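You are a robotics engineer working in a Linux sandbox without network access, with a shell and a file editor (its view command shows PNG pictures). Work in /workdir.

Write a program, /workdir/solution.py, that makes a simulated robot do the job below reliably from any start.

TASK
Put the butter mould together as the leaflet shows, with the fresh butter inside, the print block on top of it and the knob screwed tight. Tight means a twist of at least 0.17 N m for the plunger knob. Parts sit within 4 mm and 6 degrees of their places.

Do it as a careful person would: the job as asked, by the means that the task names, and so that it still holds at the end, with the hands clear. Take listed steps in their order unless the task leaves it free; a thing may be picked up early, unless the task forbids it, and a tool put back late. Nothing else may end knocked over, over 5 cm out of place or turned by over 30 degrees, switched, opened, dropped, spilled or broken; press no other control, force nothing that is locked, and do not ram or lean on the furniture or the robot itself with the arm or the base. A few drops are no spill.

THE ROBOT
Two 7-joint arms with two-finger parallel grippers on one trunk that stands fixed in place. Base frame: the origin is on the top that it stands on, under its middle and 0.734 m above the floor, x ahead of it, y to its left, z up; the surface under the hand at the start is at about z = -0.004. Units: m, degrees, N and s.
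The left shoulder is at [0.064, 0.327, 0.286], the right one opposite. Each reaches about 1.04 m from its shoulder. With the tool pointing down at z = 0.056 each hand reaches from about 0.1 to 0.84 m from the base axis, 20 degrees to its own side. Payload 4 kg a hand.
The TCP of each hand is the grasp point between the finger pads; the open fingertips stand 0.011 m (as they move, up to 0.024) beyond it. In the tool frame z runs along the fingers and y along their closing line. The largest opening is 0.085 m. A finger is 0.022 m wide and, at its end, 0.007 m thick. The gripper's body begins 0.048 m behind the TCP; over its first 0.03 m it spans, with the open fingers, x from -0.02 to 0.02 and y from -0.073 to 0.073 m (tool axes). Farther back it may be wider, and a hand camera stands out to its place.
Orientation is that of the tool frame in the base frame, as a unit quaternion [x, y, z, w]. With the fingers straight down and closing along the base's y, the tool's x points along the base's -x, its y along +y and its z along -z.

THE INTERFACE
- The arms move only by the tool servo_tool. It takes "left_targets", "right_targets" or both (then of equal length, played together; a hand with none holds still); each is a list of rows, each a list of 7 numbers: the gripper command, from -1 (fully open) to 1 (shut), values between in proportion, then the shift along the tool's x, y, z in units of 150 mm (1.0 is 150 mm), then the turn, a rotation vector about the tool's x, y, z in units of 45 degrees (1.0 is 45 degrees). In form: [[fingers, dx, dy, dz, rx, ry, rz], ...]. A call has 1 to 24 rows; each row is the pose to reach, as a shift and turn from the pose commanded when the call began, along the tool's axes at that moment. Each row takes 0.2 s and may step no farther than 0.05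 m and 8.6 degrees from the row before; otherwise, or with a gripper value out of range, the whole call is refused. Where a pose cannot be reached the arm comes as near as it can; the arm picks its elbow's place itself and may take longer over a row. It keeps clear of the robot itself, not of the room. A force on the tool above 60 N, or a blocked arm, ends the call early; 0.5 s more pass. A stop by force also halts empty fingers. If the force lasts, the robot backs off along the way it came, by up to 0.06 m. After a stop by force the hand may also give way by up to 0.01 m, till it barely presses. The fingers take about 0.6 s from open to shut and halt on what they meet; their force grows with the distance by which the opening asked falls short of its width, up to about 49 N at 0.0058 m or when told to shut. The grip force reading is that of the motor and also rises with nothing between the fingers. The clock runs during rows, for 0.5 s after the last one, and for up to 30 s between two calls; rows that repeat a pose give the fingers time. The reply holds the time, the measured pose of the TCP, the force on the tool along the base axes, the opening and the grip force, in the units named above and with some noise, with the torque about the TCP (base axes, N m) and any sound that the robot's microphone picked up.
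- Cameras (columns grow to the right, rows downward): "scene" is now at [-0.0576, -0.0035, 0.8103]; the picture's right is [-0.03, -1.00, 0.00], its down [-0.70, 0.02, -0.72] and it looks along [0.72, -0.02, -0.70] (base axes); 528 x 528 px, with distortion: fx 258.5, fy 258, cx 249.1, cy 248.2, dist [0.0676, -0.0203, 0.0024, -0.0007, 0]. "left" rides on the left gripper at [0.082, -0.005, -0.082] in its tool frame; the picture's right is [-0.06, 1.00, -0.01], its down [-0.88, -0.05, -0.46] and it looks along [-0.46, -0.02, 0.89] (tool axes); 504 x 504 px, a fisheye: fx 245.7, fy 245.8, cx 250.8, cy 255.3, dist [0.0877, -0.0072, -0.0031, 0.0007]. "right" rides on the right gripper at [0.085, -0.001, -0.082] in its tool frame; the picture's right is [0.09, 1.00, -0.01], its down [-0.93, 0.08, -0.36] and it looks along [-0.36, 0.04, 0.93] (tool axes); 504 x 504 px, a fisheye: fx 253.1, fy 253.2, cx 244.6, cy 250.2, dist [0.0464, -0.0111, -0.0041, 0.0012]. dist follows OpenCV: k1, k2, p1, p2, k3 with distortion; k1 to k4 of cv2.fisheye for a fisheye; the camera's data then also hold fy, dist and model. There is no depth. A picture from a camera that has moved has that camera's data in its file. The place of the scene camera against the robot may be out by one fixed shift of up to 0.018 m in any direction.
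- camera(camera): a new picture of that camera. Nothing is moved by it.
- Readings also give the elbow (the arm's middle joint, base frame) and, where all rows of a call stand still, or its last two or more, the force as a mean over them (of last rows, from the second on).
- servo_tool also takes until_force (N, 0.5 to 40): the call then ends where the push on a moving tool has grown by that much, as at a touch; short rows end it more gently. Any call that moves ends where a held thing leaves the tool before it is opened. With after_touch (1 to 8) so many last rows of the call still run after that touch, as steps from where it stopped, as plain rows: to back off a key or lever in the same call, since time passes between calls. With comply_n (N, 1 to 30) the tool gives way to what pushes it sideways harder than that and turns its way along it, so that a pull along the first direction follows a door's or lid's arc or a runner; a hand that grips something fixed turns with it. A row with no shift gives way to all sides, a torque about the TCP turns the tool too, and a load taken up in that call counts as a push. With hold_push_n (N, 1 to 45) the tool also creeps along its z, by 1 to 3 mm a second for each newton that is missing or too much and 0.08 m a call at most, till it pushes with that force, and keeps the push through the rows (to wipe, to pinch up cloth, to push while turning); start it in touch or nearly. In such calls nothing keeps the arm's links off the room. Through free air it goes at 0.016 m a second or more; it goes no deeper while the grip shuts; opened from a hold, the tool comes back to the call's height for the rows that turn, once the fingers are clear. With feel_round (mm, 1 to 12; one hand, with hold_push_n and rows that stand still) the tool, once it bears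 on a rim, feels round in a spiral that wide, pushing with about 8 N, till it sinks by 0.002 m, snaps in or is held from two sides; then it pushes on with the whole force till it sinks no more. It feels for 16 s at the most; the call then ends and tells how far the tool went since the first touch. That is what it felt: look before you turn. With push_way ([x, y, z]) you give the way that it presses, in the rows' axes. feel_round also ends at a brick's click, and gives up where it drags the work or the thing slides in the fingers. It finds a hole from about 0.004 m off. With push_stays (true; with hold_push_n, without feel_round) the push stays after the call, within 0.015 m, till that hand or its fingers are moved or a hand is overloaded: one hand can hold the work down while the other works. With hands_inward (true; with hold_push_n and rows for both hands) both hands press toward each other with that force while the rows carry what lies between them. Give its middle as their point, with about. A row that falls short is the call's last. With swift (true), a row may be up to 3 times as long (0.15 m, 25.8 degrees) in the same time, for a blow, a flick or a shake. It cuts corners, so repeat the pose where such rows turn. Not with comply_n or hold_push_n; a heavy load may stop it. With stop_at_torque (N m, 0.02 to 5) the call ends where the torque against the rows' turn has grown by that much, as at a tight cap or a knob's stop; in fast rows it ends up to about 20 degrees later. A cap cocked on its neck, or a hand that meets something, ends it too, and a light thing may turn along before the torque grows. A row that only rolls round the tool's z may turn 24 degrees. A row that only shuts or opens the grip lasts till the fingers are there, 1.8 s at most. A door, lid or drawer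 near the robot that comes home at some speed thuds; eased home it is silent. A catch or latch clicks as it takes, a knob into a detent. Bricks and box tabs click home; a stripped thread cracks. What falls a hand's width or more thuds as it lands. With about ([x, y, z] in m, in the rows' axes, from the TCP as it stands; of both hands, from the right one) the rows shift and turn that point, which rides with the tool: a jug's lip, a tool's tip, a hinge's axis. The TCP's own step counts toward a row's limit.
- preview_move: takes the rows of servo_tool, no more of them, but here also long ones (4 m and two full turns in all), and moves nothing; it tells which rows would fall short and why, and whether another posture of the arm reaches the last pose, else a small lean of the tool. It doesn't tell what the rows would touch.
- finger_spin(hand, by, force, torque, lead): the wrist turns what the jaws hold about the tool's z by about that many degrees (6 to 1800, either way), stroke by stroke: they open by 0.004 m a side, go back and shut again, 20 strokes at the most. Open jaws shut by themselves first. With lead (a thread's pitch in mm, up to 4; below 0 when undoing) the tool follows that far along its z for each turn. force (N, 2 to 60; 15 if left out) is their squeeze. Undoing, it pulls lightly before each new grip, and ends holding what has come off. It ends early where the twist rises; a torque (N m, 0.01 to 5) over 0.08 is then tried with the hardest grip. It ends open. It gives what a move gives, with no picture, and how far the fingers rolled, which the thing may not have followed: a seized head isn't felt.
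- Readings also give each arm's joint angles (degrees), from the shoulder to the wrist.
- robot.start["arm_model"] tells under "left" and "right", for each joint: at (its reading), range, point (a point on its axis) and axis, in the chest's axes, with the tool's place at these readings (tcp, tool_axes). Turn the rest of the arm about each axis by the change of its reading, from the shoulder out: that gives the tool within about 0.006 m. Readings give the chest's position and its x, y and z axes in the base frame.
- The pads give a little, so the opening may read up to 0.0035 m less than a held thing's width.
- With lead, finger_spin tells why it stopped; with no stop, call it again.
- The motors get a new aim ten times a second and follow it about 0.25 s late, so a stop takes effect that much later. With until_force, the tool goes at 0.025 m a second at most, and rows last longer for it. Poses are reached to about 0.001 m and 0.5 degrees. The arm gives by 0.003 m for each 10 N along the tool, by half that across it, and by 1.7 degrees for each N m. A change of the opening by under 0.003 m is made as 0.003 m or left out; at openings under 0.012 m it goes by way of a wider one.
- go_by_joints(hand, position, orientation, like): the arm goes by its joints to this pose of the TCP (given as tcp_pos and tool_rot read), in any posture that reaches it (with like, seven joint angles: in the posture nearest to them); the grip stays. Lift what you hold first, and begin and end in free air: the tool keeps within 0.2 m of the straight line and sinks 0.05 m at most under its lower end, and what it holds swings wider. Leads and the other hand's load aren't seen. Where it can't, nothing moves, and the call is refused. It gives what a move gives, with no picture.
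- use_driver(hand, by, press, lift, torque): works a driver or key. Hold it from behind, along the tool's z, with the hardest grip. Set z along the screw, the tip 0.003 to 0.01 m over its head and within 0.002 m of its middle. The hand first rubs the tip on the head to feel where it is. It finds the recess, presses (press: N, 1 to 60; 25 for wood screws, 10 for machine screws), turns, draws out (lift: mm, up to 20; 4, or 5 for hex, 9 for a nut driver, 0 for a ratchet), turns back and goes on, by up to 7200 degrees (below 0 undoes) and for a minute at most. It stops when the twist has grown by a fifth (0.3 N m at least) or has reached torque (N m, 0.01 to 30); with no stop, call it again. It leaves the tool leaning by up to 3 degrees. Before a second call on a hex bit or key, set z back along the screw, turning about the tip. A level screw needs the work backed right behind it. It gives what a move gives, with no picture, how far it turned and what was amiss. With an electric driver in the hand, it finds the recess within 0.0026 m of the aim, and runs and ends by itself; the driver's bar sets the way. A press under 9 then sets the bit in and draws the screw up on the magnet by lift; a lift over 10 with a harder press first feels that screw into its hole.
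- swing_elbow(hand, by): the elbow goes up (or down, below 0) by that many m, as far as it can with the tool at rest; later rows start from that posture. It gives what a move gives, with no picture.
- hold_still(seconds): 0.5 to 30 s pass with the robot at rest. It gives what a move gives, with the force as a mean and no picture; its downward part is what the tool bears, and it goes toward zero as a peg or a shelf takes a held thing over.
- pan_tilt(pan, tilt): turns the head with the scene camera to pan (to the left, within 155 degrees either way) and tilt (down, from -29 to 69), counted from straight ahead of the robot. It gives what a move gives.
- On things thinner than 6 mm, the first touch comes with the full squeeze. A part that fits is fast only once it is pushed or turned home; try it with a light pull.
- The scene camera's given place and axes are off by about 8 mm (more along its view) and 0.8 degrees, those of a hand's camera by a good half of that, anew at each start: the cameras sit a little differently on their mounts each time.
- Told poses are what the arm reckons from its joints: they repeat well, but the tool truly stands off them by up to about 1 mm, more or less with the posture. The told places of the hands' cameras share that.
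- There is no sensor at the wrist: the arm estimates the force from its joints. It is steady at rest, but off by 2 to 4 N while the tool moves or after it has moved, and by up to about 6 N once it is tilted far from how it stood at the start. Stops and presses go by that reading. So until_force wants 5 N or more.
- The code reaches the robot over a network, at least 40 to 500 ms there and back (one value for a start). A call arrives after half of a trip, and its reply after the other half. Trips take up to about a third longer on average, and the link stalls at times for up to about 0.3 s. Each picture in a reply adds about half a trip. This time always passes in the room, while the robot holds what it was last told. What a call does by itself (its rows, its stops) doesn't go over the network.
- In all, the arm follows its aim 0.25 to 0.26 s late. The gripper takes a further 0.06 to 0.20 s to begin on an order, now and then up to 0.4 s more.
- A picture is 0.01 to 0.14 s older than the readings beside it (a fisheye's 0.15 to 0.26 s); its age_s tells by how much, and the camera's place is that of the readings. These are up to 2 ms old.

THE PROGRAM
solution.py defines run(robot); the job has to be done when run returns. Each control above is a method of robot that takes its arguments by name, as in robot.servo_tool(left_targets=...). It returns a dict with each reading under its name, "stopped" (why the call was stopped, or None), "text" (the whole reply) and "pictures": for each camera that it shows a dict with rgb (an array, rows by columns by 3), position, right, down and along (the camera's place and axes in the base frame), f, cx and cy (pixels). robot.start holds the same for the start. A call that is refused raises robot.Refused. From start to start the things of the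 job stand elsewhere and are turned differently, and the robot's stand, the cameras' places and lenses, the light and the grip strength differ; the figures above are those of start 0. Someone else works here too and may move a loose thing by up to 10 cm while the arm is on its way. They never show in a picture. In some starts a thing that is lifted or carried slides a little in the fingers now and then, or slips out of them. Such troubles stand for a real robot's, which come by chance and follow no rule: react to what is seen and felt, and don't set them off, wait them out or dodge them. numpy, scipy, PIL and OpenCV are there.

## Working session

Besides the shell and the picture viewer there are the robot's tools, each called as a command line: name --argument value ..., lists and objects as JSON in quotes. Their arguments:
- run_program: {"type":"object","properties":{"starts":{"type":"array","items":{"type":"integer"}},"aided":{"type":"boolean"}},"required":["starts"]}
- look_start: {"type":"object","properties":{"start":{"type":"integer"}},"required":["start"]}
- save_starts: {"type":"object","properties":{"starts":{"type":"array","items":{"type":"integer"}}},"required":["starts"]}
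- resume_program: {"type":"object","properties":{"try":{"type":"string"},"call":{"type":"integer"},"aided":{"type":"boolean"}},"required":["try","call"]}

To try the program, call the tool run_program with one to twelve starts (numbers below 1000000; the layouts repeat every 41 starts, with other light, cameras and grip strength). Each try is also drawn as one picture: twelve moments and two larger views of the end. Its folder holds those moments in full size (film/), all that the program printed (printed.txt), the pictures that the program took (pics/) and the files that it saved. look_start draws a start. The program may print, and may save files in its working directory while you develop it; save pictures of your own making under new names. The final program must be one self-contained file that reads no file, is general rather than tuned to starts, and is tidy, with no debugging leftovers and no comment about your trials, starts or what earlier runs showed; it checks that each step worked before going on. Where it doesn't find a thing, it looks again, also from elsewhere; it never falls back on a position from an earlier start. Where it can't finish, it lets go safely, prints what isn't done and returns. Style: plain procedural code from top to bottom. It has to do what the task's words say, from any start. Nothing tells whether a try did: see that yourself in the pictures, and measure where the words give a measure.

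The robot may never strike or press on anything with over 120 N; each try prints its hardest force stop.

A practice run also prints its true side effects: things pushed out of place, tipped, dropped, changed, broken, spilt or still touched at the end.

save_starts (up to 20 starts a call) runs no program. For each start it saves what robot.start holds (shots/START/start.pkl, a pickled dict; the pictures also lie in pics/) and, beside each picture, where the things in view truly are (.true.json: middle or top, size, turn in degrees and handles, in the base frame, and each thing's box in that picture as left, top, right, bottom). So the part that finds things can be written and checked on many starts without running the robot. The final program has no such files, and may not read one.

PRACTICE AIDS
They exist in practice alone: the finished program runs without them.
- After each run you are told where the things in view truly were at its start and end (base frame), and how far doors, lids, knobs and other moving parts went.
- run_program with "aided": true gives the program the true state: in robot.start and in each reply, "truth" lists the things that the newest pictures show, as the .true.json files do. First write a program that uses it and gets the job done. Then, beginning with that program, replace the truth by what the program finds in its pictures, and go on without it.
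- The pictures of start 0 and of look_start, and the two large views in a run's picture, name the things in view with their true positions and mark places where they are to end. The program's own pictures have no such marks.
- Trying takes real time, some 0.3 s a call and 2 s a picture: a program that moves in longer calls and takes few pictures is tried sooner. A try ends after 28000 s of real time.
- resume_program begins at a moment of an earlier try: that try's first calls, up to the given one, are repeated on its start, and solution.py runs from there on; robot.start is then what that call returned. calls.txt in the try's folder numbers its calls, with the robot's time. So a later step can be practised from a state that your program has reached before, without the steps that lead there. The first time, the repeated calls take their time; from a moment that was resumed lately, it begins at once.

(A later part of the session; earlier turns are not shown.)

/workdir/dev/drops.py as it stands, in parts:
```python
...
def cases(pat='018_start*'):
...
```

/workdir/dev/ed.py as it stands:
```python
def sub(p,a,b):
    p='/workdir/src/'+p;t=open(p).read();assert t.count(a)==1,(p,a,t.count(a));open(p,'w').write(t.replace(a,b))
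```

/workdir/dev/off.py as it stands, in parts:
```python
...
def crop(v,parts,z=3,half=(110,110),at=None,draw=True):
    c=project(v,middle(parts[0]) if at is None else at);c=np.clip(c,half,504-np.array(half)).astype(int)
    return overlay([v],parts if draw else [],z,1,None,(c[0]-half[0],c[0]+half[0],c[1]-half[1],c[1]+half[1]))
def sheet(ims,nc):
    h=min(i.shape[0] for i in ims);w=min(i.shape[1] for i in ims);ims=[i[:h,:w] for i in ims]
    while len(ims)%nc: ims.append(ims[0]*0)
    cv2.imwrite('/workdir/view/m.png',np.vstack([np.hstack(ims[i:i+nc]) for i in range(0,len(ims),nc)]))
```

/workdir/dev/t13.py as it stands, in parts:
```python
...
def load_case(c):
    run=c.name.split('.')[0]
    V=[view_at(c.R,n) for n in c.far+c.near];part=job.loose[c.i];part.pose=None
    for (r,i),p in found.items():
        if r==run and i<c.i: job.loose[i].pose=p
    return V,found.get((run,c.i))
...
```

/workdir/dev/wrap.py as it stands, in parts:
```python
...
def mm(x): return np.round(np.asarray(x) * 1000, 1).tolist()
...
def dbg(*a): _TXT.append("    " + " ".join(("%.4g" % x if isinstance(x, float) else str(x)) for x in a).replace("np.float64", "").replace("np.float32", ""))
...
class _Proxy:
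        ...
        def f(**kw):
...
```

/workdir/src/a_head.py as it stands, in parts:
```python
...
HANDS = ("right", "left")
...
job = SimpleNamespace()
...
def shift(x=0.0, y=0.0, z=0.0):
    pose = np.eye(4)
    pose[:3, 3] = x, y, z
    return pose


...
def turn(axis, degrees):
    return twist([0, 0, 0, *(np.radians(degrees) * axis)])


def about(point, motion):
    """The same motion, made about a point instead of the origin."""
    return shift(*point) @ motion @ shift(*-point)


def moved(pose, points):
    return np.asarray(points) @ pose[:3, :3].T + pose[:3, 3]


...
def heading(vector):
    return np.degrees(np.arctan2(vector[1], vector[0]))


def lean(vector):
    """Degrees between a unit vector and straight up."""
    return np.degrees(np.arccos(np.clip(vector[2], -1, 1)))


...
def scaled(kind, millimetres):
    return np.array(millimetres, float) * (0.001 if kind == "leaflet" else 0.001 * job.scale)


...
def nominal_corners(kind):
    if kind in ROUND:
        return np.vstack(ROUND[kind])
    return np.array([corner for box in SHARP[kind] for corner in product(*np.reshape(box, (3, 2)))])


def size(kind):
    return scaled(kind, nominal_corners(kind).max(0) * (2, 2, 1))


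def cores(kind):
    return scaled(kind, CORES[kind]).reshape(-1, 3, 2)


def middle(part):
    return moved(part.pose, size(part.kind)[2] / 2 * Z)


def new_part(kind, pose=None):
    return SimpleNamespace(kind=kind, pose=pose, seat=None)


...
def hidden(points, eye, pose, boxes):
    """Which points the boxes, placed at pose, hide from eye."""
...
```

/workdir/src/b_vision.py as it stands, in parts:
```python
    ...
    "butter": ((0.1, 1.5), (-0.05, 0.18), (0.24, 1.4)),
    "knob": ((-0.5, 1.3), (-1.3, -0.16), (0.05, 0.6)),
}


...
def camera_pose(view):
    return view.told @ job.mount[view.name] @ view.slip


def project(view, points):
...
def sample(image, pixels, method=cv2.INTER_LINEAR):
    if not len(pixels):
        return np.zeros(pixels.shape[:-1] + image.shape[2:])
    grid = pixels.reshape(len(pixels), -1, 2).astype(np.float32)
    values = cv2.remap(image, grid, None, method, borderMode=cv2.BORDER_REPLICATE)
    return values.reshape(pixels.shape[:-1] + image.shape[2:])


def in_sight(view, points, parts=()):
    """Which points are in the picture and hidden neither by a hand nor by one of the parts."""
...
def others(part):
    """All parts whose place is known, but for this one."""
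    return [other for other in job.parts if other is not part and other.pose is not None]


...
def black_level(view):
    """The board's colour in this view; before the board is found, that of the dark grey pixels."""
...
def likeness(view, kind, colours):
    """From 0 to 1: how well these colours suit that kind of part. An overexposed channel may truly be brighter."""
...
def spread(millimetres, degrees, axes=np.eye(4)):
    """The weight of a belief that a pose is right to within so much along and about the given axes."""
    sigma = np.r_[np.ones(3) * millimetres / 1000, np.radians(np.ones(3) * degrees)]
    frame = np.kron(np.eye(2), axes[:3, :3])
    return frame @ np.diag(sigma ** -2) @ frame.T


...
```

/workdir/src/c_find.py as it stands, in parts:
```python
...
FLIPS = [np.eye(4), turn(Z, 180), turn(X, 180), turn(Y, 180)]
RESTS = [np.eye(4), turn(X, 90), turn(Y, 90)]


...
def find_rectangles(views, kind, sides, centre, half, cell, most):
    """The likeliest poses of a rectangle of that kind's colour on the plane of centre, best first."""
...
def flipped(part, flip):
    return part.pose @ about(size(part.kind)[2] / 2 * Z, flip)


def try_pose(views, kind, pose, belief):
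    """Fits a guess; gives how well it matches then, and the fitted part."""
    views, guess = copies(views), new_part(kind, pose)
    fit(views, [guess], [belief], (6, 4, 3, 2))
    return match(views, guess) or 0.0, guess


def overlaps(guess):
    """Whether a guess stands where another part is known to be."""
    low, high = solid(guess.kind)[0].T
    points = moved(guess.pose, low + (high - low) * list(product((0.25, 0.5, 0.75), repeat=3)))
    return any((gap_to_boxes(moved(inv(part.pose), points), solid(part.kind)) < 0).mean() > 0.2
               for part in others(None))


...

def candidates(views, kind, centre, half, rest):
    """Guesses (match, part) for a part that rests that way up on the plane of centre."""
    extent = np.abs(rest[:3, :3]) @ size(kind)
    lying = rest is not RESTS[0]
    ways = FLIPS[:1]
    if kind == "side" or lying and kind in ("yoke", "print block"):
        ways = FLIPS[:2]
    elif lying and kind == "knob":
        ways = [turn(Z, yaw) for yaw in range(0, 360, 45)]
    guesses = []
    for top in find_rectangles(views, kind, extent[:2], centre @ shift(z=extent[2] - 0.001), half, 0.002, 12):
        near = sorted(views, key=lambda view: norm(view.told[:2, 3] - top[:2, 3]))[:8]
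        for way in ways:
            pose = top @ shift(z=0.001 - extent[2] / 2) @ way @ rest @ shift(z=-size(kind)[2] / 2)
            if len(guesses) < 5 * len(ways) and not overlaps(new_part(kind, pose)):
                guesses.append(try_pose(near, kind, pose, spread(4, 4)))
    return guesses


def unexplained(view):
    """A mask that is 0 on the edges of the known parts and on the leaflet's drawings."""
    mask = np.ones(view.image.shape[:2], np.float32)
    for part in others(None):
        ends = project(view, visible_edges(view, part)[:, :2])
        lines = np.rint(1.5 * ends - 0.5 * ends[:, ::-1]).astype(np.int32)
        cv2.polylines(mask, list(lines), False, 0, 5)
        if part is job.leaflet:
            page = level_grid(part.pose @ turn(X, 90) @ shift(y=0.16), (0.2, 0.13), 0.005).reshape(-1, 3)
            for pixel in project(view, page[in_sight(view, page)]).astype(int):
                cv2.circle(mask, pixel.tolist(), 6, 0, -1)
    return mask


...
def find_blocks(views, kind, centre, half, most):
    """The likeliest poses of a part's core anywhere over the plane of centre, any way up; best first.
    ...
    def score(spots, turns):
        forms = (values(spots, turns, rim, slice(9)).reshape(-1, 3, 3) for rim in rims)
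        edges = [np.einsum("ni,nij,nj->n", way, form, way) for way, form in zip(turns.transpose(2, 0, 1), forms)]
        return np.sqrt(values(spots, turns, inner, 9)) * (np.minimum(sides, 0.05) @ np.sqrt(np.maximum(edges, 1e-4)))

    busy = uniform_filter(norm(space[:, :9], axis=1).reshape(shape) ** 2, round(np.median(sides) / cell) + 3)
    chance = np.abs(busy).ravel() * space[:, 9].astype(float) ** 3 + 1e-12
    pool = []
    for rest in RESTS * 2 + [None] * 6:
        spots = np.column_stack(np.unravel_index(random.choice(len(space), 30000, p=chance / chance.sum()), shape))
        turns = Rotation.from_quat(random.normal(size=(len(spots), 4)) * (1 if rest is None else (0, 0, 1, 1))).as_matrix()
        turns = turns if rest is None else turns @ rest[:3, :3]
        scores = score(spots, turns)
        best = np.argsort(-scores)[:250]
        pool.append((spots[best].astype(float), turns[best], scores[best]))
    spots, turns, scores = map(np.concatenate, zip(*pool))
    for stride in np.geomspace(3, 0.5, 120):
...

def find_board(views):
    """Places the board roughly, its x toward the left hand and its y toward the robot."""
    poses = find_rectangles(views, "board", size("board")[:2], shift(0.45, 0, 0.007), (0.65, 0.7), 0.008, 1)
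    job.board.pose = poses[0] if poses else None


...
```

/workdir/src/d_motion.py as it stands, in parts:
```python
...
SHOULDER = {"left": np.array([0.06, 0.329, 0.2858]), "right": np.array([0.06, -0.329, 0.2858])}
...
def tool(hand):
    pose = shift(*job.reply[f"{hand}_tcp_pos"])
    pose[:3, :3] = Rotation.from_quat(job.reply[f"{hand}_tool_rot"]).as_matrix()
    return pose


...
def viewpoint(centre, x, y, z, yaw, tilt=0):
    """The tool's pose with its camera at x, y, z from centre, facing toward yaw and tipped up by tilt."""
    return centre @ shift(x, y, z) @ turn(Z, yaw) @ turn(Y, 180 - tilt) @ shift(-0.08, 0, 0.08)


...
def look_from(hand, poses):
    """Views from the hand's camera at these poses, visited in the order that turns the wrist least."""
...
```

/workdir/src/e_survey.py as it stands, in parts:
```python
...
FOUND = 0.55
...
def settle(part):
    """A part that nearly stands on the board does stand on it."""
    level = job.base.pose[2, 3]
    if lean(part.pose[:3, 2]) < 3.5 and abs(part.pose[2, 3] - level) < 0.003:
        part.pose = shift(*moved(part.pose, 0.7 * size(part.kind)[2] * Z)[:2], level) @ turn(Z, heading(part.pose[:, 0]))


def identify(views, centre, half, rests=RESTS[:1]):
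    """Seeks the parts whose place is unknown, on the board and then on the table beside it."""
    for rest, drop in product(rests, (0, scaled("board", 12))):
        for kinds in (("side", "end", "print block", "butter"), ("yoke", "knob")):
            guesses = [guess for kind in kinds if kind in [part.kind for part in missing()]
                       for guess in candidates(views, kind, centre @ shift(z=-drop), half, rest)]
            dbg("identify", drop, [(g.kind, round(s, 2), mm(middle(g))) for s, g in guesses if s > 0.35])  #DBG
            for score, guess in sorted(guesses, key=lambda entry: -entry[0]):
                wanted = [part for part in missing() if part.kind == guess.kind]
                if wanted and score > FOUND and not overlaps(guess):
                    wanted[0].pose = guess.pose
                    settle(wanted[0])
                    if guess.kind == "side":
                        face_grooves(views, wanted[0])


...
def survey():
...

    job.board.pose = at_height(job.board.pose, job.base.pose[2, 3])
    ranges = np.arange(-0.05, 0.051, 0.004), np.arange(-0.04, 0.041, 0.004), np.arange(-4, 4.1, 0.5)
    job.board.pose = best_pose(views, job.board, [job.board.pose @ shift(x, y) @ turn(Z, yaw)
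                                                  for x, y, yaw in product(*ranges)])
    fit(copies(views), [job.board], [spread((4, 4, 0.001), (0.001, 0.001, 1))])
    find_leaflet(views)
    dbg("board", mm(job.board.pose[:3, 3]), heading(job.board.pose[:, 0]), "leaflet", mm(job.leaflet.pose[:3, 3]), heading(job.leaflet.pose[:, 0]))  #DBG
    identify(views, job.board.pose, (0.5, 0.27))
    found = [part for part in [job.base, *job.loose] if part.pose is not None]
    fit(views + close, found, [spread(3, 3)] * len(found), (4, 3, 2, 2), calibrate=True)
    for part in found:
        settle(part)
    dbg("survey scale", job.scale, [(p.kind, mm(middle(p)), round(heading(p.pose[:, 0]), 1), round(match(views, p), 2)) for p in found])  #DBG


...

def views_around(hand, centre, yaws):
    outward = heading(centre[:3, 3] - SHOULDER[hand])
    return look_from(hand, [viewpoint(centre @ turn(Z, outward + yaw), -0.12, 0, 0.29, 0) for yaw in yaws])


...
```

```bash
cd /workdir && cat dev/build.py dev/ed.py dev/off.py dev/drops.py dev/t11.py dev/r11.sh dev/t13.py dev/x2.py; ls dev runs | head -120
```

```text
"""build.py [final] | with EXTRA.py | resume RUN CALL EXTRA.py: concatenates src/*.py into solution.py.
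resume embeds the job state of the last camera call <= CALL and runs experiment() from EXTRA.py"""
import sys,glob,pickle,base64
text=''.join(open(f).read() for f in sorted(glob.glob('/workdir/src/*.py')))
if 'final' in sys.argv: text=''.join(l for l in text.splitlines(True) if '#DBG' not in l)
else:
    if 'with' in sys.argv: text+='\n\n'+open(sys.argv[2]).read()
    if 'resume' in sys.argv:
        L=pickle.load(open(f'/workdir/runs/{sys.argv[2]}/log.pkl','rb'))['log'][:int(sys.argv[3])]
        st=[e['state'] for e in L if e.get('state')][-1]
        text+='\n\n'+open(sys.argv[4]).read()+f'''
def run(robot):
    import pickle,base64
    vars(job).update(pickle.loads(base64.b64decode({base64.b64encode(pickle.dumps(st))!r})))
    job.robot=robot;job.reply=robot.hold_still(seconds=0.5)
    experiment()
'''
    text+=open('/workdir/dev/wrap.py').read()
compile(text,'solution.py','exec');open('/workdir/solution.py','w').write(text);print(len(text.splitlines()),'lines')
def sub(p,a,b):
    p='/workdir/src/'+p;t=open(p).read();assert t.count(a)==1,(p,a,t.count(a));open(p,'w').write(t.replace(a,b))
"offline harness: exec the src files and load survey logs"
import sys,glob,time; sys.path.insert(0,'/workdir/dev')
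from common import truth,start,pickle
for f in sorted(glob.glob('/workdir/src/*.py')): exec(compile(open(f).read(),f,'exec'))
def mm(x): return np.round(np.asarray(x) * 1000, 1).tolist()
def delta(a, b):
    d = inv(a) @ b
    return "d%s r%s" % (mm(d[:3, 3]), np.round(np.degrees(rotation_vector(d)), 1).tolist())
VERBOSE=[True]
def dbg(*a):
    if VERBOSE[0]: print("    " + " ".join(("%.4g" % x if isinstance(x, float) else str(x)) for x in a).replace("np.float64", "").replace("np.float32", ""))
np.set_printoptions(precision=2,suppress=True,linewidth=170)
KIND={'mould base':'base','long mould side':'side','short mould end':'end','yoke':'yoke','print block':'print block','block of fresh butter':'butter','plunger knob':'knob','black work board':'board'}
def tpose(r,h):
    M=shift(*r[h+'_tcp_pos']);M[:3,:3]=Rotation.from_quat(r[h+'_tool_rot']).as_matrix();return M
def hands_of(r): return [(tpose(r,h),r[h+'_gripper_width']) for h in HANDS]
def true_parts(T):
    out=[]
    for t in T:
        if t['name'] in KIND:
            k=KIND[t['name']];z=t['centre'][2] if k=='board' else t['centre'][2]-t['size'][2]/2
            out.append(new_part(k,shift(*t['centre'][:2],z)@turn(Z,t['yaw']+(90 if k in('end','yoke') else 0))))
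    return out
def reset(): job.scale=0.97;job.mount={n:np.eye(4) for n in(*HANDS,'scene')};job.parts=[]
def load(s):
    L=pickle.load(open(glob.glob(f'/workdir/runs/00[56]_start{s}/log.pkl')[0],'rb'));reset()
    return [make_view(r['cam'],r['pictures'][r['cam']],hands_of(r['read'])) for r in L[:16]]
def overlay(views,parts,z=1.6,nc=2,out='/workdir/view/m.png',crop=None):
    ims=[]
    for v in views:
        im=cv2.resize(v.image.astype(np.uint8),None,fx=z,fy=z,interpolation=cv2.INTER_CUBIC)
        for p in parts:
            for a in project(v,visible_edges(v,p))[:,:2]: cv2.line(im,*[tuple(np.round(((q+.5)*z-.5)*8).astype(int)) for q in a],(255,0,255),1,cv2.LINE_AA,3)
        c=crop or (0,504,0,504);ims.append(im[int(c[2]*z):int(c[3]*z),int(c[0]*z):int(c[1]*z)])
    while len(ims)%nc: ims.append(ims[0]*0)
    M=np.vstack([np.hstack(ims[i:i+nc]) for i in range(0,len(ims),nc)])[:,:,::-1]
    if out: cv2.imwrite(out,M)
    return M
SETS=(0,2,3,4,7,9,17,27,29,34,38)

def true_job(s):
    "job state from the saved truth of a start"
    reset();T=truth(s);job.scale=[t for t in T if t['name']=='mould base'][0]['size'][0]/.22;P=true_parts(T)
    job.base=[p for p in P if p.kind=='base'][0];job.board=new_part('board',job.base.pose@shift(0,-.06*job.scale));job.loose=[p for p in P if p.kind not in('board','base')]
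    lf=[t for t in T if 'leaflet' in t['name']]
    job.leaflet=new_part('leaflet',shift(*lf[0]['centre'][:2],lf[0]['foot_top_z'][0]+.004)@turn(Z,lf[0]['yaw']+LEAFTURN)@shift(0,-.097)@turn(X,-29) if lf else None)
    job.parts=[job.board,job.leaflet,job.base,*job.loose];job.held={}
LEAFTURN=0
def runlog(name):
    d=glob.glob(f'/workdir/runs/{name}')[0];R=pickle.load(open(d+'/log.pkl','rb'));R['dir']=d;return R
def set_state(st):
    import copy
    vars(job).update(copy.deepcopy(st))
def view_at(R,n,state=True):
    "the view taken by call n (1-based); also restores the job's state of that moment"
    e=R['log'][n-1];c=e['kw']['camera'];p=dict(e['pictures'][c])
    k=sum(x['name']=='camera' for x in R['log'][:n-1]);f=[f for f in sorted(glob.glob(R['dir']+'/pics/*.png'),key=lambda f:int(f.split('/')[-1].split('_')[0])) if '/000_' not in f][k];assert c in f
    p['rgb']=cv2.imread(f)[:,:,::-1].copy()
    r=[x['reply'] for x in R['log'][:n] if 'reply' in x and 'clock' in x['reply']][-1]
    if state: set_state(e['state']);job.reply=r
    v=make_view(c,p,hands_of(r));v.n=n;return v
def cams(R): return [i+1 for i,e in enumerate(R['log']) if e['name']=='camera']
def crop(v,parts,z=3,half=(110,110),at=None,draw=True):
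    c=project(v,middle(parts[0]) if at is None else at);c=np.clip(c,half,504-np.array(half)).astype(int)
    return overlay([v],parts if draw else [],z,1,None,(c[0]-half[0],c[0]+half[0],c[1]-half[1],c[1]+half[1]))
def sheet(ims,nc):
    h=min(i.shape[0] for i in ims);w=min(i.shape[1] for i in ims);ims=[i[:h,:w] for i in ims]
    while len(ims)%nc: ims.append(ims[0]*0)
    cv2.imwrite('/workdir/view/m.png',np.vstack([np.hstack(ims[i:i+nc]) for i in range(0,len(ims),nc)]))
"cases of runs/018_*: far views, near views, truth"
from off import *
def cases(pat='018_start*'):
    for d in sorted(glob.glob('/workdir/runs/'+pat)):
        R=runlog(d.split('/')[-1]);cur=None;out=[]
        for l in open(d+'/log.txt').read().split('\n'):
            w=l.split()
            if 'DROP' in l: cur=SimpleNamespace(R=R,name=d.split('start')[-1]+'.'+w[1],i=int(w[1]),kind=' '.join(w[2:]),far=[],near=[],c=None);out.append(cur)
            elif 'NEAR' in l: cur.c=np.array(eval(l[l.index('['):l.index(']')+1]));cur.tilt=float(w[-1])
            elif '  pick ' in l: cur=None
            elif ' camera ' in l and cur: (cur.far if cur.c is None else cur.near).append(int(w[0]))
        yield from (c for c in out if c.c is not None)
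if __name__=='__main__':
    ims=[]
    for c in cases():
        if c.tilt==0 and c.c[2]<.045: continue
        v=view_at(c.R,c.near[0]);h=130 if c.kind=='side' else 90
        im=crop(v,[],110/h,(h,h),c.c,False).copy();cv2.putText(im,c.name,(3,14),0,.5,(0,255,255),1);ims.append(im)
    sheet(ims,8)
from drops import *
VERBOSE[0]=False
found={}
for c in cases(sys.argv[1]):
    V=[view_at(c.R,n) for n in c.far];run=c.name.split('.')[0];part=job.loose[c.i]
    centre=at_height(shift(*middle(part)),job.board.pose[2,3]);part.pose=None
    for (r,i),p in found.items():
        if r==run: job.loose[i].pose=p
    t=time.time();P=find_blocks(V,c.kind,centre,.22,8);t1=time.time()-t
    mid=scaled(c.kind,CORES[c.kind][0]).reshape(3,2).mean(1)
    ways={'side':FLIPS,'end':[np.eye(4),turn(Y,90)],'yoke':[turn(X,a) for a in (0,90,180,270)],'butter':[np.eye(4),turn(X,90)],'print block':FLIPS[:1],
      'knob':[turn(Z,y)@turn(X,a) for a in (0,45,90,135,180) for y in range(0,360,360 if a%180==0 else 45)]}[c.kind]
    G=[try_pose(V,c.kind,p@w@shift(*-mid),spread(6,12))+(k,) for k,p in enumerate(P[:2] if c.kind=='knob' else P) for w in ways]
    G=sorted([g for g in G if not overlaps(g[1])],key=lambda g:-g[0])
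    tol=.011 if c.kind=='print block' else .006
    ok=[g for g in G if norm(middle(g[1])-c.c)<tol];bad=[g for g in G if norm(middle(g[1])-c.c)>.03]
    s,g,k=G[0];print(c.name,c.kind,'%.0f/%.0fs'%(t1,time.time()-t),'off',round(1000*norm((c.c-centre[:3,3])[:2])),'OK ' if ok and ok[0] is G[0] else 'BAD','%.2f rank %d err %.0f tilt %.0f/%.0f'%(s,k,1000*norm(middle(g)-c.c),lean(g.pose[:3,2]),c.tilt),'false %.2f'%(bad[0][0] if bad else 0),flush=True)
    if ok: found[run,c.i]=ok[0][1].pose
pickle.dump(found,open('/tmp/found_%s.pkl'%sys.argv[2],'wb'))
export OMP_NUM_THREADS=1; (python3 t11.py '018_start1[0134]' a > /tmp/a.txt 2>&1 & python3 t11.py '018_start[1367]' b > /tmp/b.txt 2>&1; wait); cat /tmp/a.txt /tmp/b.txt > /tmp/all.txt; wc -l /tmp/all.txt
from drops import *
VERBOSE[0]=False
found=pickle.load(open('/workdir/dev/found.pkl','rb'))
for k in 'ab':
    for key,p in pickle.load(open(f'/tmp/found_{k}.pkl','rb')).items(): found.setdefault(key,p)
pickle.dump(found,open('/workdir/dev/found.pkl','wb'))
def load_case(c):
    run=c.name.split('.')[0]
    V=[view_at(c.R,n) for n in c.far+c.near];part=job.loose[c.i];part.pose=None
    for (r,i),p in found.items():
        if r==run and i<c.i: job.loose[i].pose=p
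    return V,found.get((run,c.i))
if __name__=='__main__':
  ims=[]
  for c in cases():
    if c.kind not in sys.argv[1:]: continue
    V,pose=load_case(c)
    if pose is None: continue
    mid=cores(c.kind)[0].mean(1)
    ways={'side':FLIPS,'end':[turn(Y,a) for a in (0,180,90,270)],'yoke':[turn(X,a) for a in (0,90,180,270)],'butter':[np.eye(4),turn(X,90)],'print block':FLIPS[::2]}[c.kind]
    G=[try_pose(V[4:],c.kind,pose@about(mid,w),spread(4,6)) for w in ways]
    print(c.name,c.kind,c.tilt,' '.join('%.3f(%d)'%(s,lean(g.pose[:3,2])) for s,g in G))
    g=max(G,key=lambda e:e[0])[1]
    v=max(V[4:],key=lambda v:abs((v.told[:3,3]-middle(g))@g.pose[:3,1]));h=60 if c.kind=='end' else 120
    im=crop(v,[g],120/h,(h,h),None,False).copy();o=np.clip(project(v,middle(g)),h,504-h).astype(int)-h
    cv2.circle(im,((project(v,moved(g.pose,.008*Z))-o)*120/h).astype(int).tolist(),3,(255,0,255),-1);cv2.putText(im,c.name,(3,14),0,.5,(0,255,255),1);ims.append(im)
  sheet(ims,5)
# data collection: drop parts and look at them
def run(robot):
    job.robot, job.reply, job.asked = robot, robot.start, dict.fromkeys(HANDS, WIDE_OPEN)
    job.aimed = {hand: tool(hand) for hand in HANDS}
    job.held, job.doubted, job.tight = None, [], False
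    job.scale, job.mount = 0.97, dict.fromkeys((*HANDS, "scene"), np.eye(4))
    job.board, job.leaflet, job.base = new_part("board"), new_part("leaflet"), new_part("base")
    job.loose = [new_part(seat[0]) for seat in SEATS]
    job.parts = [job.board, job.leaflet, job.base, *job.loose]
    survey()
    rng=np.random.default_rng(int(job.scale*1e7))
    k=int(rng.choice([0,0,0,1,1,2,2,3,4]))
    for seat in SEATS[:k]:
        try: fill(seat)
        except RuntimeError as e: dbg('TROUBLE',e);stand_clear();break
    for part in job.loose:
        if part.seat or part.pose is None: continue
        try:
            point=job.base.pose[:3,3]
            way=next(ways_to_take([part],[g for g in grips(part.kind) if g.can_place],point),None)
            if way is None: continue
            hand=way.hand;park(OTHER[hand]);low=(part.pose@way.grip.pose)[2,3]
            try:
                pick(way);u=rng.random()
                if u<.3: move(hand,at_height(job.aimed[hand],rng.uniform(low+.04,.19))@turn(Y,rng.uniform(-10,10)))
                else:
                    seat=[s for s in open_seats() if s[0]==part.kind][0];f=min(1,rng.uniform(0,1.15))
                    home=pose_at_seat(hand,part,way.grip.pose,way.grip.width,seat);a=tool(hand)
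                    goal=shift(*f*(home-a)[:2,3])@about(a[:3,3],turn(Z,f*rng.uniform(-40,40)))@a@turn(Y,rng.uniform(-15,15))@turn(X,rng.uniform(-8,8))
                    travel(hand,within_reach(hand,goal))
                job.held=None;set_fingers(hand,opening(hand)+.012)
            except RuntimeError as e:
                dbg('TROUBLE',e)
                if 'slipped' not in str(e): raise
            call('hold_still',seconds=1);set_fingers(hand,WIDE_OPEN)
            dbg('DROP',[p is part for p in job.loose].index(True),part.kind)
            views_around(hand,at_height(shift(*middle(part)),job.board.pose[2,3]),(45,135,225,315))
            T=[t for t in _LOG[-1]['reply']['truth']+_LOG[-4]['reply']['truth'] if part.kind in t['name'] and 'leaflet' not in t['name']]
            known=[middle(p) for p in others(part) if p.kind==part.kind]+job.__dict__.setdefault('gone',[])
            T=[t for t in T if all(norm(np.array(t['centre'])-m)>.008 for m in known)]
            part.pose=None
            if T and T[0]['centre'][2]>-.05:
                c=T[0]['centre'];job.gone.append(np.array(c));dbg('NEAR',c,T[0].get('tilt'))
                centre=shift(c[0],c[1],job.board.pose[2,3]);outward=heading(centre[:3,3]-SHOULDER[hand])
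                z=.21 if norm(np.array(c[:2])-point[:2])<.2 and seated() else .185
                look_from(hand,[viewpoint(centre@turn(Z,outward+yaw),-.07,0,max(z,c[2]+.13),0) for yaw in (0,120,240)])
        except RuntimeError as e:
            dbg('TROUBLE',e);job.held=None;part.pose=None;stand_clear()
dev:
build.py
cal.pkl
common.py
dims.py
drops.py
e1.py
e2.py
e3.py
ed.py
explib.py
found.pkl
geo.py
kin0.py
lay.py
leaf.py
mont.py
moves.py
off.py
r11.sh
show.py
support.py
t.py
t1.py
t10.py
t11.py
t12.py
t13.py
t2.py
t3.py
t4.py
t5.py
t6.py
t7.py
t8.py
t9.py
tab.py
tab.txt
tr.py
wrap.py
x1.py
x2.py
x3.py

runs:
003_start0
004_start0
005_start0
005_start4
006_start17
006_start19
006_start2
006_start27
006_start29
006_start3
006_start34
006_start38
006_start7
006_start9
007_start0
007_start2
007_start5
008_start0
008_start12
008_start2
008_start5
009_start5
010_start0
010_start12
010_start2
010_start5
011_start0
011_start10
011_start12
011_start2
011_start29
011_start4
011_start5
011_start9
012_start5
013_start5
014_start5
015_start1
015_start10
015_start11
015_start12
015_start13
015_start14
015_start29
015_start3
015_start4
015_start6
015_start7
015_start8
016_start10
016_start29
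016_start4
016_start9
017_start4
018_start1
018_start10
018_start11
018_start13
018_start14
018_start3
018_start6
018_start7
019_start1
020_start1
021_start1
022_start1
023_start11
```

```bash
cd /workdir/dev && cat > t14.py <<'E'
from t13 import *
ims=[]
for c in cases():
    if c.kind!='print block': continue
    V,pose=load_case(c)
    print(c.name,c.tilt,pose is not None)
    for v in V[4:]:
        im=crop(v,[],1.3,(80,80),c.c,False).copy();cv2.putText(im,c.name,(3,14),0,.5,(0,255,255),1);ims.append(im)
sheet(ims,6)
E
python3 t14.py; cat wrap.py
```

```text
1.7 0.0 True
10.7 13.0 True
13.7 149.0 True
14.7 90.0 True
3.7 0.0 True
6.7 0.0 True
7.7 0.0 True


# ================= development wrapper =================
import pickle as _pickle, copy as _copy, time as _time, traceback as _tb
_LOG, _TXT = [], []
def mm(x): return np.round(np.asarray(x) * 1000, 1).tolist()
def delta(a, b):
    d = inv(a) @ b
    return "d%s r%s" % (mm(d[:3, 3]), np.round(np.degrees(rotation_vector(d)), 1).tolist())
def dbg(*a): _TXT.append("    " + " ".join(("%.4g" % x if isinstance(x, float) else str(x)) for x in a).replace("np.float64", "").replace("np.float32", ""))
def _state(): return _copy.deepcopy({k: v for k, v in vars(job).items() if k not in ("robot", "reply", "views")})
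class _Proxy:
    def __init__(s, r): s.r, s.start, s.Refused = r, {k: v for k, v in r.start.items() if k != "truth"}, r.Refused
    def __getattr__(s, name):
        def f(**kw):
            n = len(_LOG) + 1
            try: r = getattr(s.r, name)(**kw)
            except s.Refused as e:
                _LOG.append(dict(name=name, kw=kw, refused=str(e))); _TXT.append(f"{n} {name} REFUSED {e}"); raise
            e = dict(name=name, kw=kw, reply={k: v for k, v in r.items() if k != "pictures"}, state=_state() if name == "camera" else None)
            e["pictures"] = {c: {k: v for k, v in p.items() if k != "rgb"} for c, p in (r.get("pictures") or {}).items()}
            _LOG.append(e)
            h = kw.get("hand") or ("left" if "left_targets" in kw else "right" if "right_targets" in kw else None)
            if h:
                known = ("clock", "left_", "right_", "chest", "head", "left joints allow", "right joints allow")
                extra = [l for l in r["text"].split("\n") if not l.startswith(known)]
                opts = {k: v for k, v in kw.items() if k not in ("hand", "position", "orientation", "like", h + "_targets")}
                _TXT.append(f"{n} t{r['clock']} {name[:5]} {h[0]} {opts or ''} p{mm(r[h + '_tcp_pos'])} F{r[h + '_wrist_force']} w{mm(r[h + '_gripper_width'])} g{r[h + '_finger_force']}" + (f" q{np.round(r[h + '_joint angles']).astype(int).tolist()}" if name != "servo_tool" else "") + (f" {extra}" if extra else ""))
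            elif name != "hold_still": _TXT.append(f"{n} {name} {list(kw.values())}")
            return {k: v for k, v in r.items() if k != "truth"}
        return f
_run = run
def run(robot):
    t0 = _time.process_time()
    try: _run(_Proxy(robot))
    except Exception:
        _TXT.append(_tb.format_exc()); print(_tb.format_exc().strip().split("\n")[-1][:200])
    print("cpu %.0f calls %d" % (_time.process_time() - t0, len(_LOG)))
    open("log.txt", "w").write("\n".join(_TXT) + "\n")
    _pickle.dump(dict(log=_LOG, start={k: v for k, v in robot.start.items()}, end=_state()), open("log.pkl", "wb"))
```

View /workdir/view/m.png

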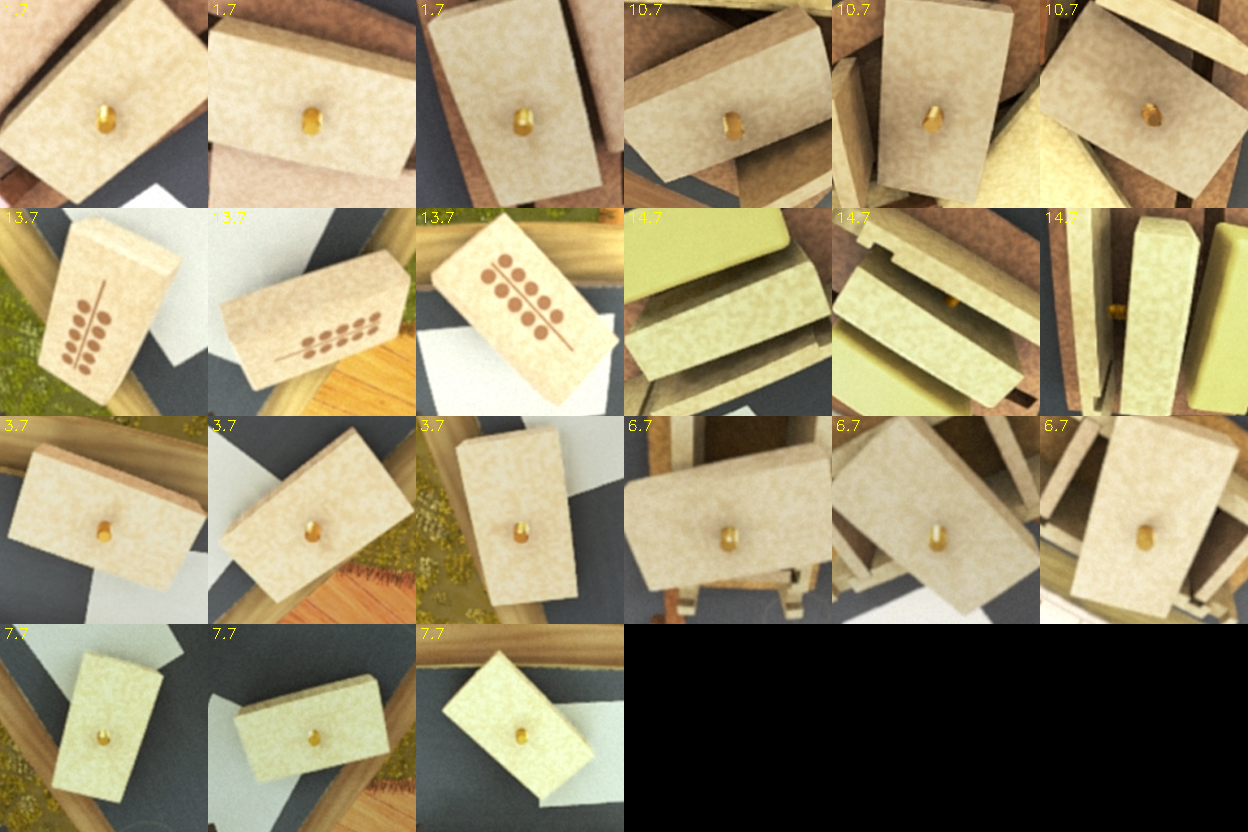

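```bash
cd /workdir/dev && cat > t14.py <<'E'
from t13 import *
for c in cases():
    if c.kind!='print block': continue
    V,pose=load_case(c)
    out=[]
    for w in FLIPS[::2]:
        s,g=try_pose(V[4:],c.kind,pose@about(cores(c.kind)[0].mean(1),w),spread(4,6))
        pts=moved(g.pose,scaled(c.kind,[(0,0,z) for z in (31,34,37)]));vals=[]
        for v in V[4:]:
            seen=in_sight(v,pts,others(None))&~hidden(pts,camera_pose(v)[:3,3],g.pose,cores(c.kind))
            col=sample(v.image,project(v,pts[seen]));l=np.log((col+10)/(black_level(v)+10))
            vals+=['%.1f/%.2f/%.1f'%(x[1],x[0]-x[1],x[1]-x[2]) for x in l]
        print(c.name,c.tilt,'%.2f lean %.0f'%(s,lean(g.pose[:3,2])),*vals)
E
python3 t14.py
```

```text
1.7 0.0 0.96 lean 0 0.8/0.13/0.6 0.7/0.18/0.8 0.5/0.30/1.0 0.4/0.32/1.1 0.5/0.26/1.0 0.6/0.21/0.9 0.9/0.07/0.5 0.9/0.09/0.4 0.4/0.30/1.0
1.7 0.0 0.96 lean 180
10.7 13.0 0.95 lean 167
10.7 13.0 0.95 lean 13 0.2/0.33/0.6 0.3/0.31/0.7 0.3/0.30/0.6 0.7/0.15/0.4 0.5/0.22/0.6 0.5/0.25/0.6 0.2/0.36/0.6 0.0/0.37/0.6 -0.0/0.36/0.6
13.7 149.0 0.56 lean 150
13.7 149.0 0.56 lean 30 0.6/0.23/0.3 0.6/0.21/0.3 0.7/0.21/0.2 0.6/0.17/0.2 0.5/0.19/0.2 0.7/0.09/0.1 0.6/0.22/0.3 0.5/0.22/0.3 0.7/0.18/0.2
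14.7 90.0 0.71 lean 88 -0.4/0.24/0.6 -0.4/0.19/0.7 1.1/0.07/0.3 -0.2/0.17/0.4 -0.2/0.24/0.4
14.7 90.0 0.70 lean 92 -0.2/0.47/2.0 0.6/0.20/0.4 -0.3/0.38/1.2 -0.2/0.43/1.9 -0.1/0.48/1.9
3.7 0.0 0.87 lean 0 0.3/0.42/0.9 0.5/0.31/0.8 0.6/0.24/0.8 0.5/0.33/0.8 0.5/0.39/0.9 0.4/0.42/0.9 0.9/0.14/0.5 0.7/0.25/0.6 0.5/0.39/0.8
3.7 0.0 0.87 lean 180
6.7 0.0 0.88 lean 0 0.6/0.13/0.4 0.7/0.12/0.3 0.3/0.23/0.7 0.8/0.05/0.2 0.8/0.07/0.3 0.4/0.20/0.6 0.3/0.24/0.7 0.3/0.23/0.8 0.4/0.21/0.7
6.7 0.0 0.88 lean 180
7.7 0.0 0.83 lean 1 0.7/0.18/0.7 0.6/0.24/1.0 0.6/0.28/1.1 0.6/0.27/1.2 0.6/0.28/1.2 0.6/0.29/1.1 0.5/0.27/1.1 0.6/0.22/1.0 0.7/0.20/1.0
7.7 0.0 0.83 lean 179
```

```bash
cd /workdir/dev && cat > /tmp/e.py <<'E'
import sys;sys.path.insert(0,'/workdir/dev')
from ed import sub
sub('b_vision.py','''    "knob": ((-0.5, 1.3), (-1.3, -0.16), (0.05, 0.6)),
''','''    "knob": ((-0.5, 1.3), (-1.3, -0.16), (0.05, 0.6)),
    "stud": ((-1.0, 1.0), (0.15, 0.6), (0.58, 3.0)),
''')
sub('c_find.py','''RESTS = [np.eye(4), turn(X, 90), turn(Y, 90)]
''','''# The turns about its core under which a part looks much the same.
LOOKALIKES = {
    "side": FLIPS,
    "end": [turn(Y, angle) for angle in (0, 90, 180, 270)],
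    "yoke": [turn(X, angle) for angle in (0, 90, 180, 270)],
    "butter": [turn(X, angle) for angle in (0, 90)],
    "print block": FLIPS[:1],
    "knob": [turn(Z, yaw) @ turn(X, tilt) for tilt in range(0, 181, 45) for yaw in range(0, 360, 45 if tilt % 180 else 360)],
}
''')
t=open('/workdir/src/c_find.py').read()
a=t.index('def candidates(');b=t.index('def unexplained(')
t=t[:a]+'''def face_stud(views, block):
    """Turns the print block's pose over if the views don't show its brass stud on top."""
    def evidence(pose):
        stud, brass = moved(pose, scaled(block.kind, np.outer((31, 34, 37), Z))), [0.25, 0.25]
        for view in views:
            seen = in_sight(view, stud, others(block)) & ~hidden(stud, camera_pose(view)[:3, 3], pose, cores(block.kind))
            brass.extend(likeness(view, "stud", sample(view.image, project(view, stud[seen]))))
        return np.mean(brass)

    block.pose = max(block.pose, flipped(block, FLIPS[2]), key=evidence)


def standing_guesses(views, kind, centre, half):
    """Guesses (match, part) for a part that stands upright on the plane of centre."""
    height, flips, guesses = size(kind)[2], FLIPS[:2 if kind == "side" else 1], []
    for top in find_rectangles(views, kind, size(kind)[:2], centre @ shift(z=height - 0.001), half, 0.002, 12):
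        near = sorted(views, key=lambda view: norm(view.told[:2, 3] - top[:2, 3]))[:8]
        for flip in flips:
            pose = top @ shift(z=0.001 - height) @ flip
            if len(guesses) < 5 * len(flips) and not overlaps(new_part(kind, pose)):
                guesses.append(try_pose(near, kind, pose, spread(4, 4)))
    return guesses


'''+t[b:]
open('/workdir/src/c_find.py','w').write(t)
sub('c_find.py','for rest in RESTS * 2 + [None] * 6:','for rest in [np.eye(4), turn(X, 90), turn(Y, 90)] * 2 + [None] * 6:')
sub('c_find.py','''def find_board(views):''','''def fallen_guesses(views, kind, centre, half):
    """Guesses (match, part) for a part that lies any way up, on anything."""
    from_core = shift(*-cores(kind)[0].mean(1))
    return [try_pose(views, kind, core @ way @ from_core, spread(6, 12))
            for core in find_blocks(views, kind, centre, half, 2 if kind == "knob" else 8) for way in LOOKALIKES[kind]]


def find_board(views):''')
sub('e_survey.py','''def identify(views, centre, half, rests=RESTS[:1]):
    """Seeks the parts whose place is unknown, on the board and then on the table beside it."""
    for rest, drop in product(rests, (0, scaled("board", 12))):''','''def identify(views):
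    """Finds the parts that stand on the board, and then those on the table beside it."""
    for drop in (0, scaled("board", 12)):''')
sub('e_survey.py','candidates(views, kind, centre @ shift(z=-drop), half, rest)]','standing_guesses(views, kind, job.board.pose @ shift(z=-drop), (0.5, 0.27))]')
sub('e_survey.py','identify(views, job.board.pose, (0.5, 0.27))','identify(views)')
t=open('/workdir/src/e_survey.py').read()
a=t.index('def views_around(')
t=t[:a]+'''def views_around(point, radius, height, yaws):
    """Views of a point from all round, by the hand that has it easier."""
    hand = min(HANDS, key=lambda hand: norm((SHOULDER[hand] - point)[:2]) + 0.3 * norm(tool(hand)[:2, 3] - point[:2]))
    centre = shift(*point[:2], height) @ turn(Z, heading(point - SHOULDER[hand]))
    return look_from(hand, [viewpoint(centre @ turn(Z, yaw), -radius, 0, 0, 0) for yaw in yaws])


def close_views(guess):
    """Views from just high enough for the fingers to pass over the parts nearby."""
    near = [part for part in [guess, job.base, *job.loose] if part.pose is not None and norm(middle(part) - middle(guess)) < 0.25]
    top = max(moved(part.pose, scaled(part.kind, nominal_corners(part.kind)))[:, 2].max() for part in near)
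    return views_around(middle(guess), 0.07, max(0.195, top + 0.125), job.setbacks * 25 + np.arange(0, 360, 120))


def examine(views, guess):
    """Tells from close views which way up a guess lies; gives how well it matches then, and the fitted part."""
    kind, core = guess.kind, cores(guess.kind)[0].mean(1)
    fitted = [try_pose(views, kind, guess.pose @ about(core, way), spread(4, 6)) for way in LOOKALIKES[kind]]
    dbg("examine", kind, mm(middle(guess)), *("%.2f(%d)" % (s, lean(g.pose[:3, 2])) for s, g in fitted[:8]))  #DBG
    _, guess = max(fitted, key=lambda entry: entry[0] + 0.03 * (lean(entry[1].pose[:3, 2]) < 10))
    if kind == "print block":
        face_stud(views, guess)
    if kind == "butter" and guess.pose[2, 2] < 0:
        guess.pose = flipped(guess, FLIPS[2])
    return try_pose(views, kind, guess.pose, spread(3, 3))


def seek(part):
    """Finds a part whose place is in doubt: first around that place, then all over the board."""
    kind, last, level = part.kind, part.pose, job.board.pose[2, 3]
    places = ([] if last is None else [middle(part)]) + list(moved(job.board.pose, np.outer((0, 0.33, -0.33), X)))
    part.pose = None
    for place in places:
        views, centre = views_around(place, 0.12, 0.3, job.setbacks * 25 + np.arange(45, 360, 90)), shift(*place[:2], level)
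        guesses = fallen_guesses(views, kind, centre, 0.22) + standing_guesses(views, kind, centre, (0.24, 0.24))
        guesses = [(score, guess) for score, guess in guesses if not overlaps(guess)]
        if last is not None:
            score, guess = try_pose(views, kind, last, spread(4, 4))
            guesses.append((score + 0.1, guess))
        tried = []
        dbg("seek", kind, mm(place), *("%.2f%s" % (s, np.round(middle(g), 3)) for s, g in sorted(guesses, key=lambda entry: -entry[0])[:3]))  #DBG
        for score, guess in sorted(guesses, key=lambda entry: -entry[0]):
            if score > 0.42 and len(tried) < 3 and all(norm(middle(guess) - spot) > 0.012 for spot in tried):
                tried.append(middle(guess))
                score, guess = examine(close_views(guess), guess)
                if score > FOUND:
                    part.pose = guess.pose
                    settle(part)
                    return
    raise RuntimeError(f"the {kind} is not to be found")


'''
open('/workdir/src/e_survey.py','w').write(t)
E
python3 /tmp/e.py && cat > t15.py <<'E'
from t13 import *
for c in cases(sys.argv[1]):
    V,pose=load_case(c);far,near=V[:4],V[4:];kind=c.kind
    last=c.R['log'][c.far[0]-1]['state']['loose'][c.i].pose
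    centre=shift(*last[:2,3],job.board.pose[2,3])
    G=fallen_guesses(far,kind,centre,.22)+standing_guesses(far,kind,centre,(.24,.24))
    G=[g for g in G if not overlaps(g[1])];tried=[];out=[]
    for s,g in sorted(G,key=lambda e:-e[0]):
        if s>.35 and len(tried)<3 and all(norm(middle(g)-t)>.012 for t in tried):
            tried.append(middle(g));s2,g2=examine(near,g)
            out.append('%.2f>%.2f e%.0f t%.0f'%(s,s2,1000*norm(middle(g2)-c.c),lean(g2.pose[:3,2])))
    print(c.name,kind[:5],'t%d'%c.tilt,' | '.join(out),flush=True)
E
export OMP_NUM_THREADS=1; (python3 t15.py '018_start1[0134]' > /tmp/a.txt 2>&1 & sleep 2; python3 t15.py '018_start[1367]' > /tmp/b.txt 2>&1; wait); cat /tmp/a.txt /tmp/b.txt | sort -k2,2
```

```text
10.6 butte t0 0.95>1.00 e2 t0 | 0.50>1.00 e2 t0 | 0.49>1.00 e2 t0
11.6 butte t0 0.99>0.99 e2 t0 | 0.51>0.99 e2 t0 | 0.49>0.99 e2 t0
13.6 butte t90 0.99>1.00 e1 t90 | 0.37>0.45 e23 t63
14.6 butte t90 0.95>1.00 e1 t90 | 0.40>0.64 e30 t90
3.6 butte t0 0.73>0.76 e2 t1
6.6 butte t0 0.88>0.89 e2 t1 | 0.37>0.37 e30 t1
7.6 butte t0 0.75>0.78 e2 t0 | 0.44>0.46 e6 t0 | 0.43>0.78 e2 t0
1.2 end t0 0.84>0.89 e1 t0 | 0.50>0.45 e218 t177 | 0.49>0.44 e210 t175
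1.3 end t90 0.71>0.77 e1 t90 | 0.41>0.48 e195 t29 | 0.39>0.33 e133 t11
10.3 end t3 0.80>0.87 e163 t0 | 0.43>0.28 e312 t101 | 0.40>0.41 e248 t50
11.2 end t90 0.76>0.70 e1 t91 | 0.50>0.50 e281 t45 | 0.49>0.24 e246 t126
11.3 end t0 0.86>0.94 e2 t0 | 0.41>0.37 e217 t177 | 0.39>0.31 e220 t30
13.2 end t0 0.77>0.89 e1 t0
13.3 end t90 0.91>1.00 e226 t1 | 0.42>0.46 e97 t91 | 0.40>0.46 e96 t91
14.2 end t90 0.83>0.68 e2 t89 | 0.52>0.64 e2 t90 | 0.36>0.67 e2 t90
14.3 end t90 0.70>0.68 e2 t93 | 0.44>0.59 e313 t155 | 0.42>0.38 e315 t167
3.2 end t90 0.72>0.70 e2 t90 | 0.44>0.41 e147 t40 | 0.44>0.74 e227 t12
3.3 end t0 0.87>0.95 e2 t0 | 0.53>0.45 e215 t12 | 0.44>0.46 e209 t36
7.2 end t90 0.83>0.85 e2 t90 | 0.49>0.45 e201 t23 | 0.41>0.47 e158 t23
7.3 end t90 0.76>0.79 e2 t90 | 0.44>0.45 e282 t5 | 0.36>0.50 e290 t157
1.8 knob t90 0.49>0.58 e1 t86 | 0.46>0.59 e1 t86
11.8 knob t107 0.60>0.85 e2 t107 | 0.58>0.86 e2 t107
14.8 knob t73 0.89>0.86 e2 t71 | 0.39>0.86 e2 t72 | 0.37>0.81 e2 t75
3.8 knob t74 0.76>0.73 e2 t70 | 0.42>0.73 e2 t70 | 0.35>0.73 e2 t70
6.8 knob t73 0.77>0.88 e3 t71
7.8 knob t0 0.85>0.88 e1 t0 | 0.47>0.88 e1 t0
1.7 print t0 0.95>0.96 e5 t0
10.7 print t13 0.84>0.95 e5 t13 | 0.57>0.24 e230 t60 | 0.38>0.29 e190 t55
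13.7 print t149 0.66>0.57 e8 t150 | 0.48>0.38 e194 t135 | 0.42>0.51 e162 t133
14.7 print t90 0.65>0.70 e7 t92 | 0.41>0.41 e51 t91 | 0.39>0.32 e22 t83
3.7 print t0 0.84>0.87 e4 t0 | 0.47>0.37 e156 t91 | 0.38>0.32 e207 t93
6.7 print t0 0.79>0.88 e4 t0
7.7 print t0 0.80>0.84 e4 t1 | 0.48>0.34 e158 t110 | 0.47>0.37 e136 t109
1.0 side t0 0.88>0.94 e1 t0 | 0.51>0.57 e21 t0 | 0.50>0.54 e23 t0
1.1 side t90 0.68>0.83 e1 t91
10.0 side t87 0.73>0.87 e1 t88 | 0.48>0.58 e29 t88
10.1 side t90 0.65>0.73 e2 t91 | 0.44>0.49 e22 t91
11.1 side t90 0.60>0.63 e1 t90 | 0.45>0.41 e21 t88
13.0 side t14 0.82>0.73 e0 t14 | 0.51>0.51 e11 t14 | 0.43>0.41 e29 t14
13.1 side t92 0.83>0.84 e198 t0 | 0.73>0.77 e1 t93 | 0.36>0.37 e183 t76
14.0 side t0 0.90>0.95 e1 t0 | 0.48>0.51 e23 t0 | 0.40>0.51 e22 t0
3.1 side t90 0.74>0.69 e2 t91 | 0.37>0.31 e166 t67
1.4 yoke t0 0.86>0.93 e1 t1 | 0.56>0.64 e14 t1 | 0.50>0.64 e14 t1
1.5 yoke t26 0.67>0.74 e1 t28 | 0.46>0.58 e13 t27 | 0.44>0.74 e1 t28
10.4 yoke t90 0.78>0.75 e1 t87 | 0.51>0.32 e12 t23 | 0.49>0.75 e2 t87
10.5 yoke t9 0.83>0.82 e1 t9 | 0.42>0.38 e187 t47 | 0.39>0.20 e213 t108
11.4 yoke t90 0.74>0.71 e1 t86 | 0.60>0.00 e390 t72 | 0.51>0.55 e15 t7
11.5 yoke t90 0.72>0.75 e2 t93 | 0.48>0.75 e2 t93 | 0.48>0.61 e2 t72
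13.4 yoke t0 0.56>0.45 e16 t114 | 0.54>0.43 e22 t25 | 0.46>0.71 e4 t2
13.5 yoke t90 0.70>0.75 e1 t91 | 0.59>0.75 e1 t91 | 0.38>0.33 e18 t87
14.4 yoke t0 0.91>0.81 e0 t1 | 0.70>0.63 e15 t1 | 0.69>0.80 e0 t1
14.5 yoke t0 0.89>0.84 e1 t0 | 0.66>0.85 e1 t0 | 0.58>0.58 e13 t0
3.4 yoke t180 0.76>0.84 e2 t180 | 0.63>0.84 e2 t180 | 0.55>0.61 e17 t1
3.5 yoke t19 0.69>0.78 e1 t21 | 0.52>0.78 e1 t20 | 0.50>0.54 e22 t21
6.4 yoke t90 0.75>0.77 e2 t92 | 0.48>0.79 e2 t92
6.5 yoke t0 0.76>0.80 e0 t1 | 0.51>0.80 e0 t1 | 0.43>0.59 e13 t1
7.4 yoke t90 0.80>0.83 e1 t89 | 0.60>0.83 e1 t89 | 0.57>0.80 e185 t56
7.5 yoke t90 0.81>0.82 e1 t87 | 0.59>0.82 e1 t87 | 0.54>0.80 e10 t7
```

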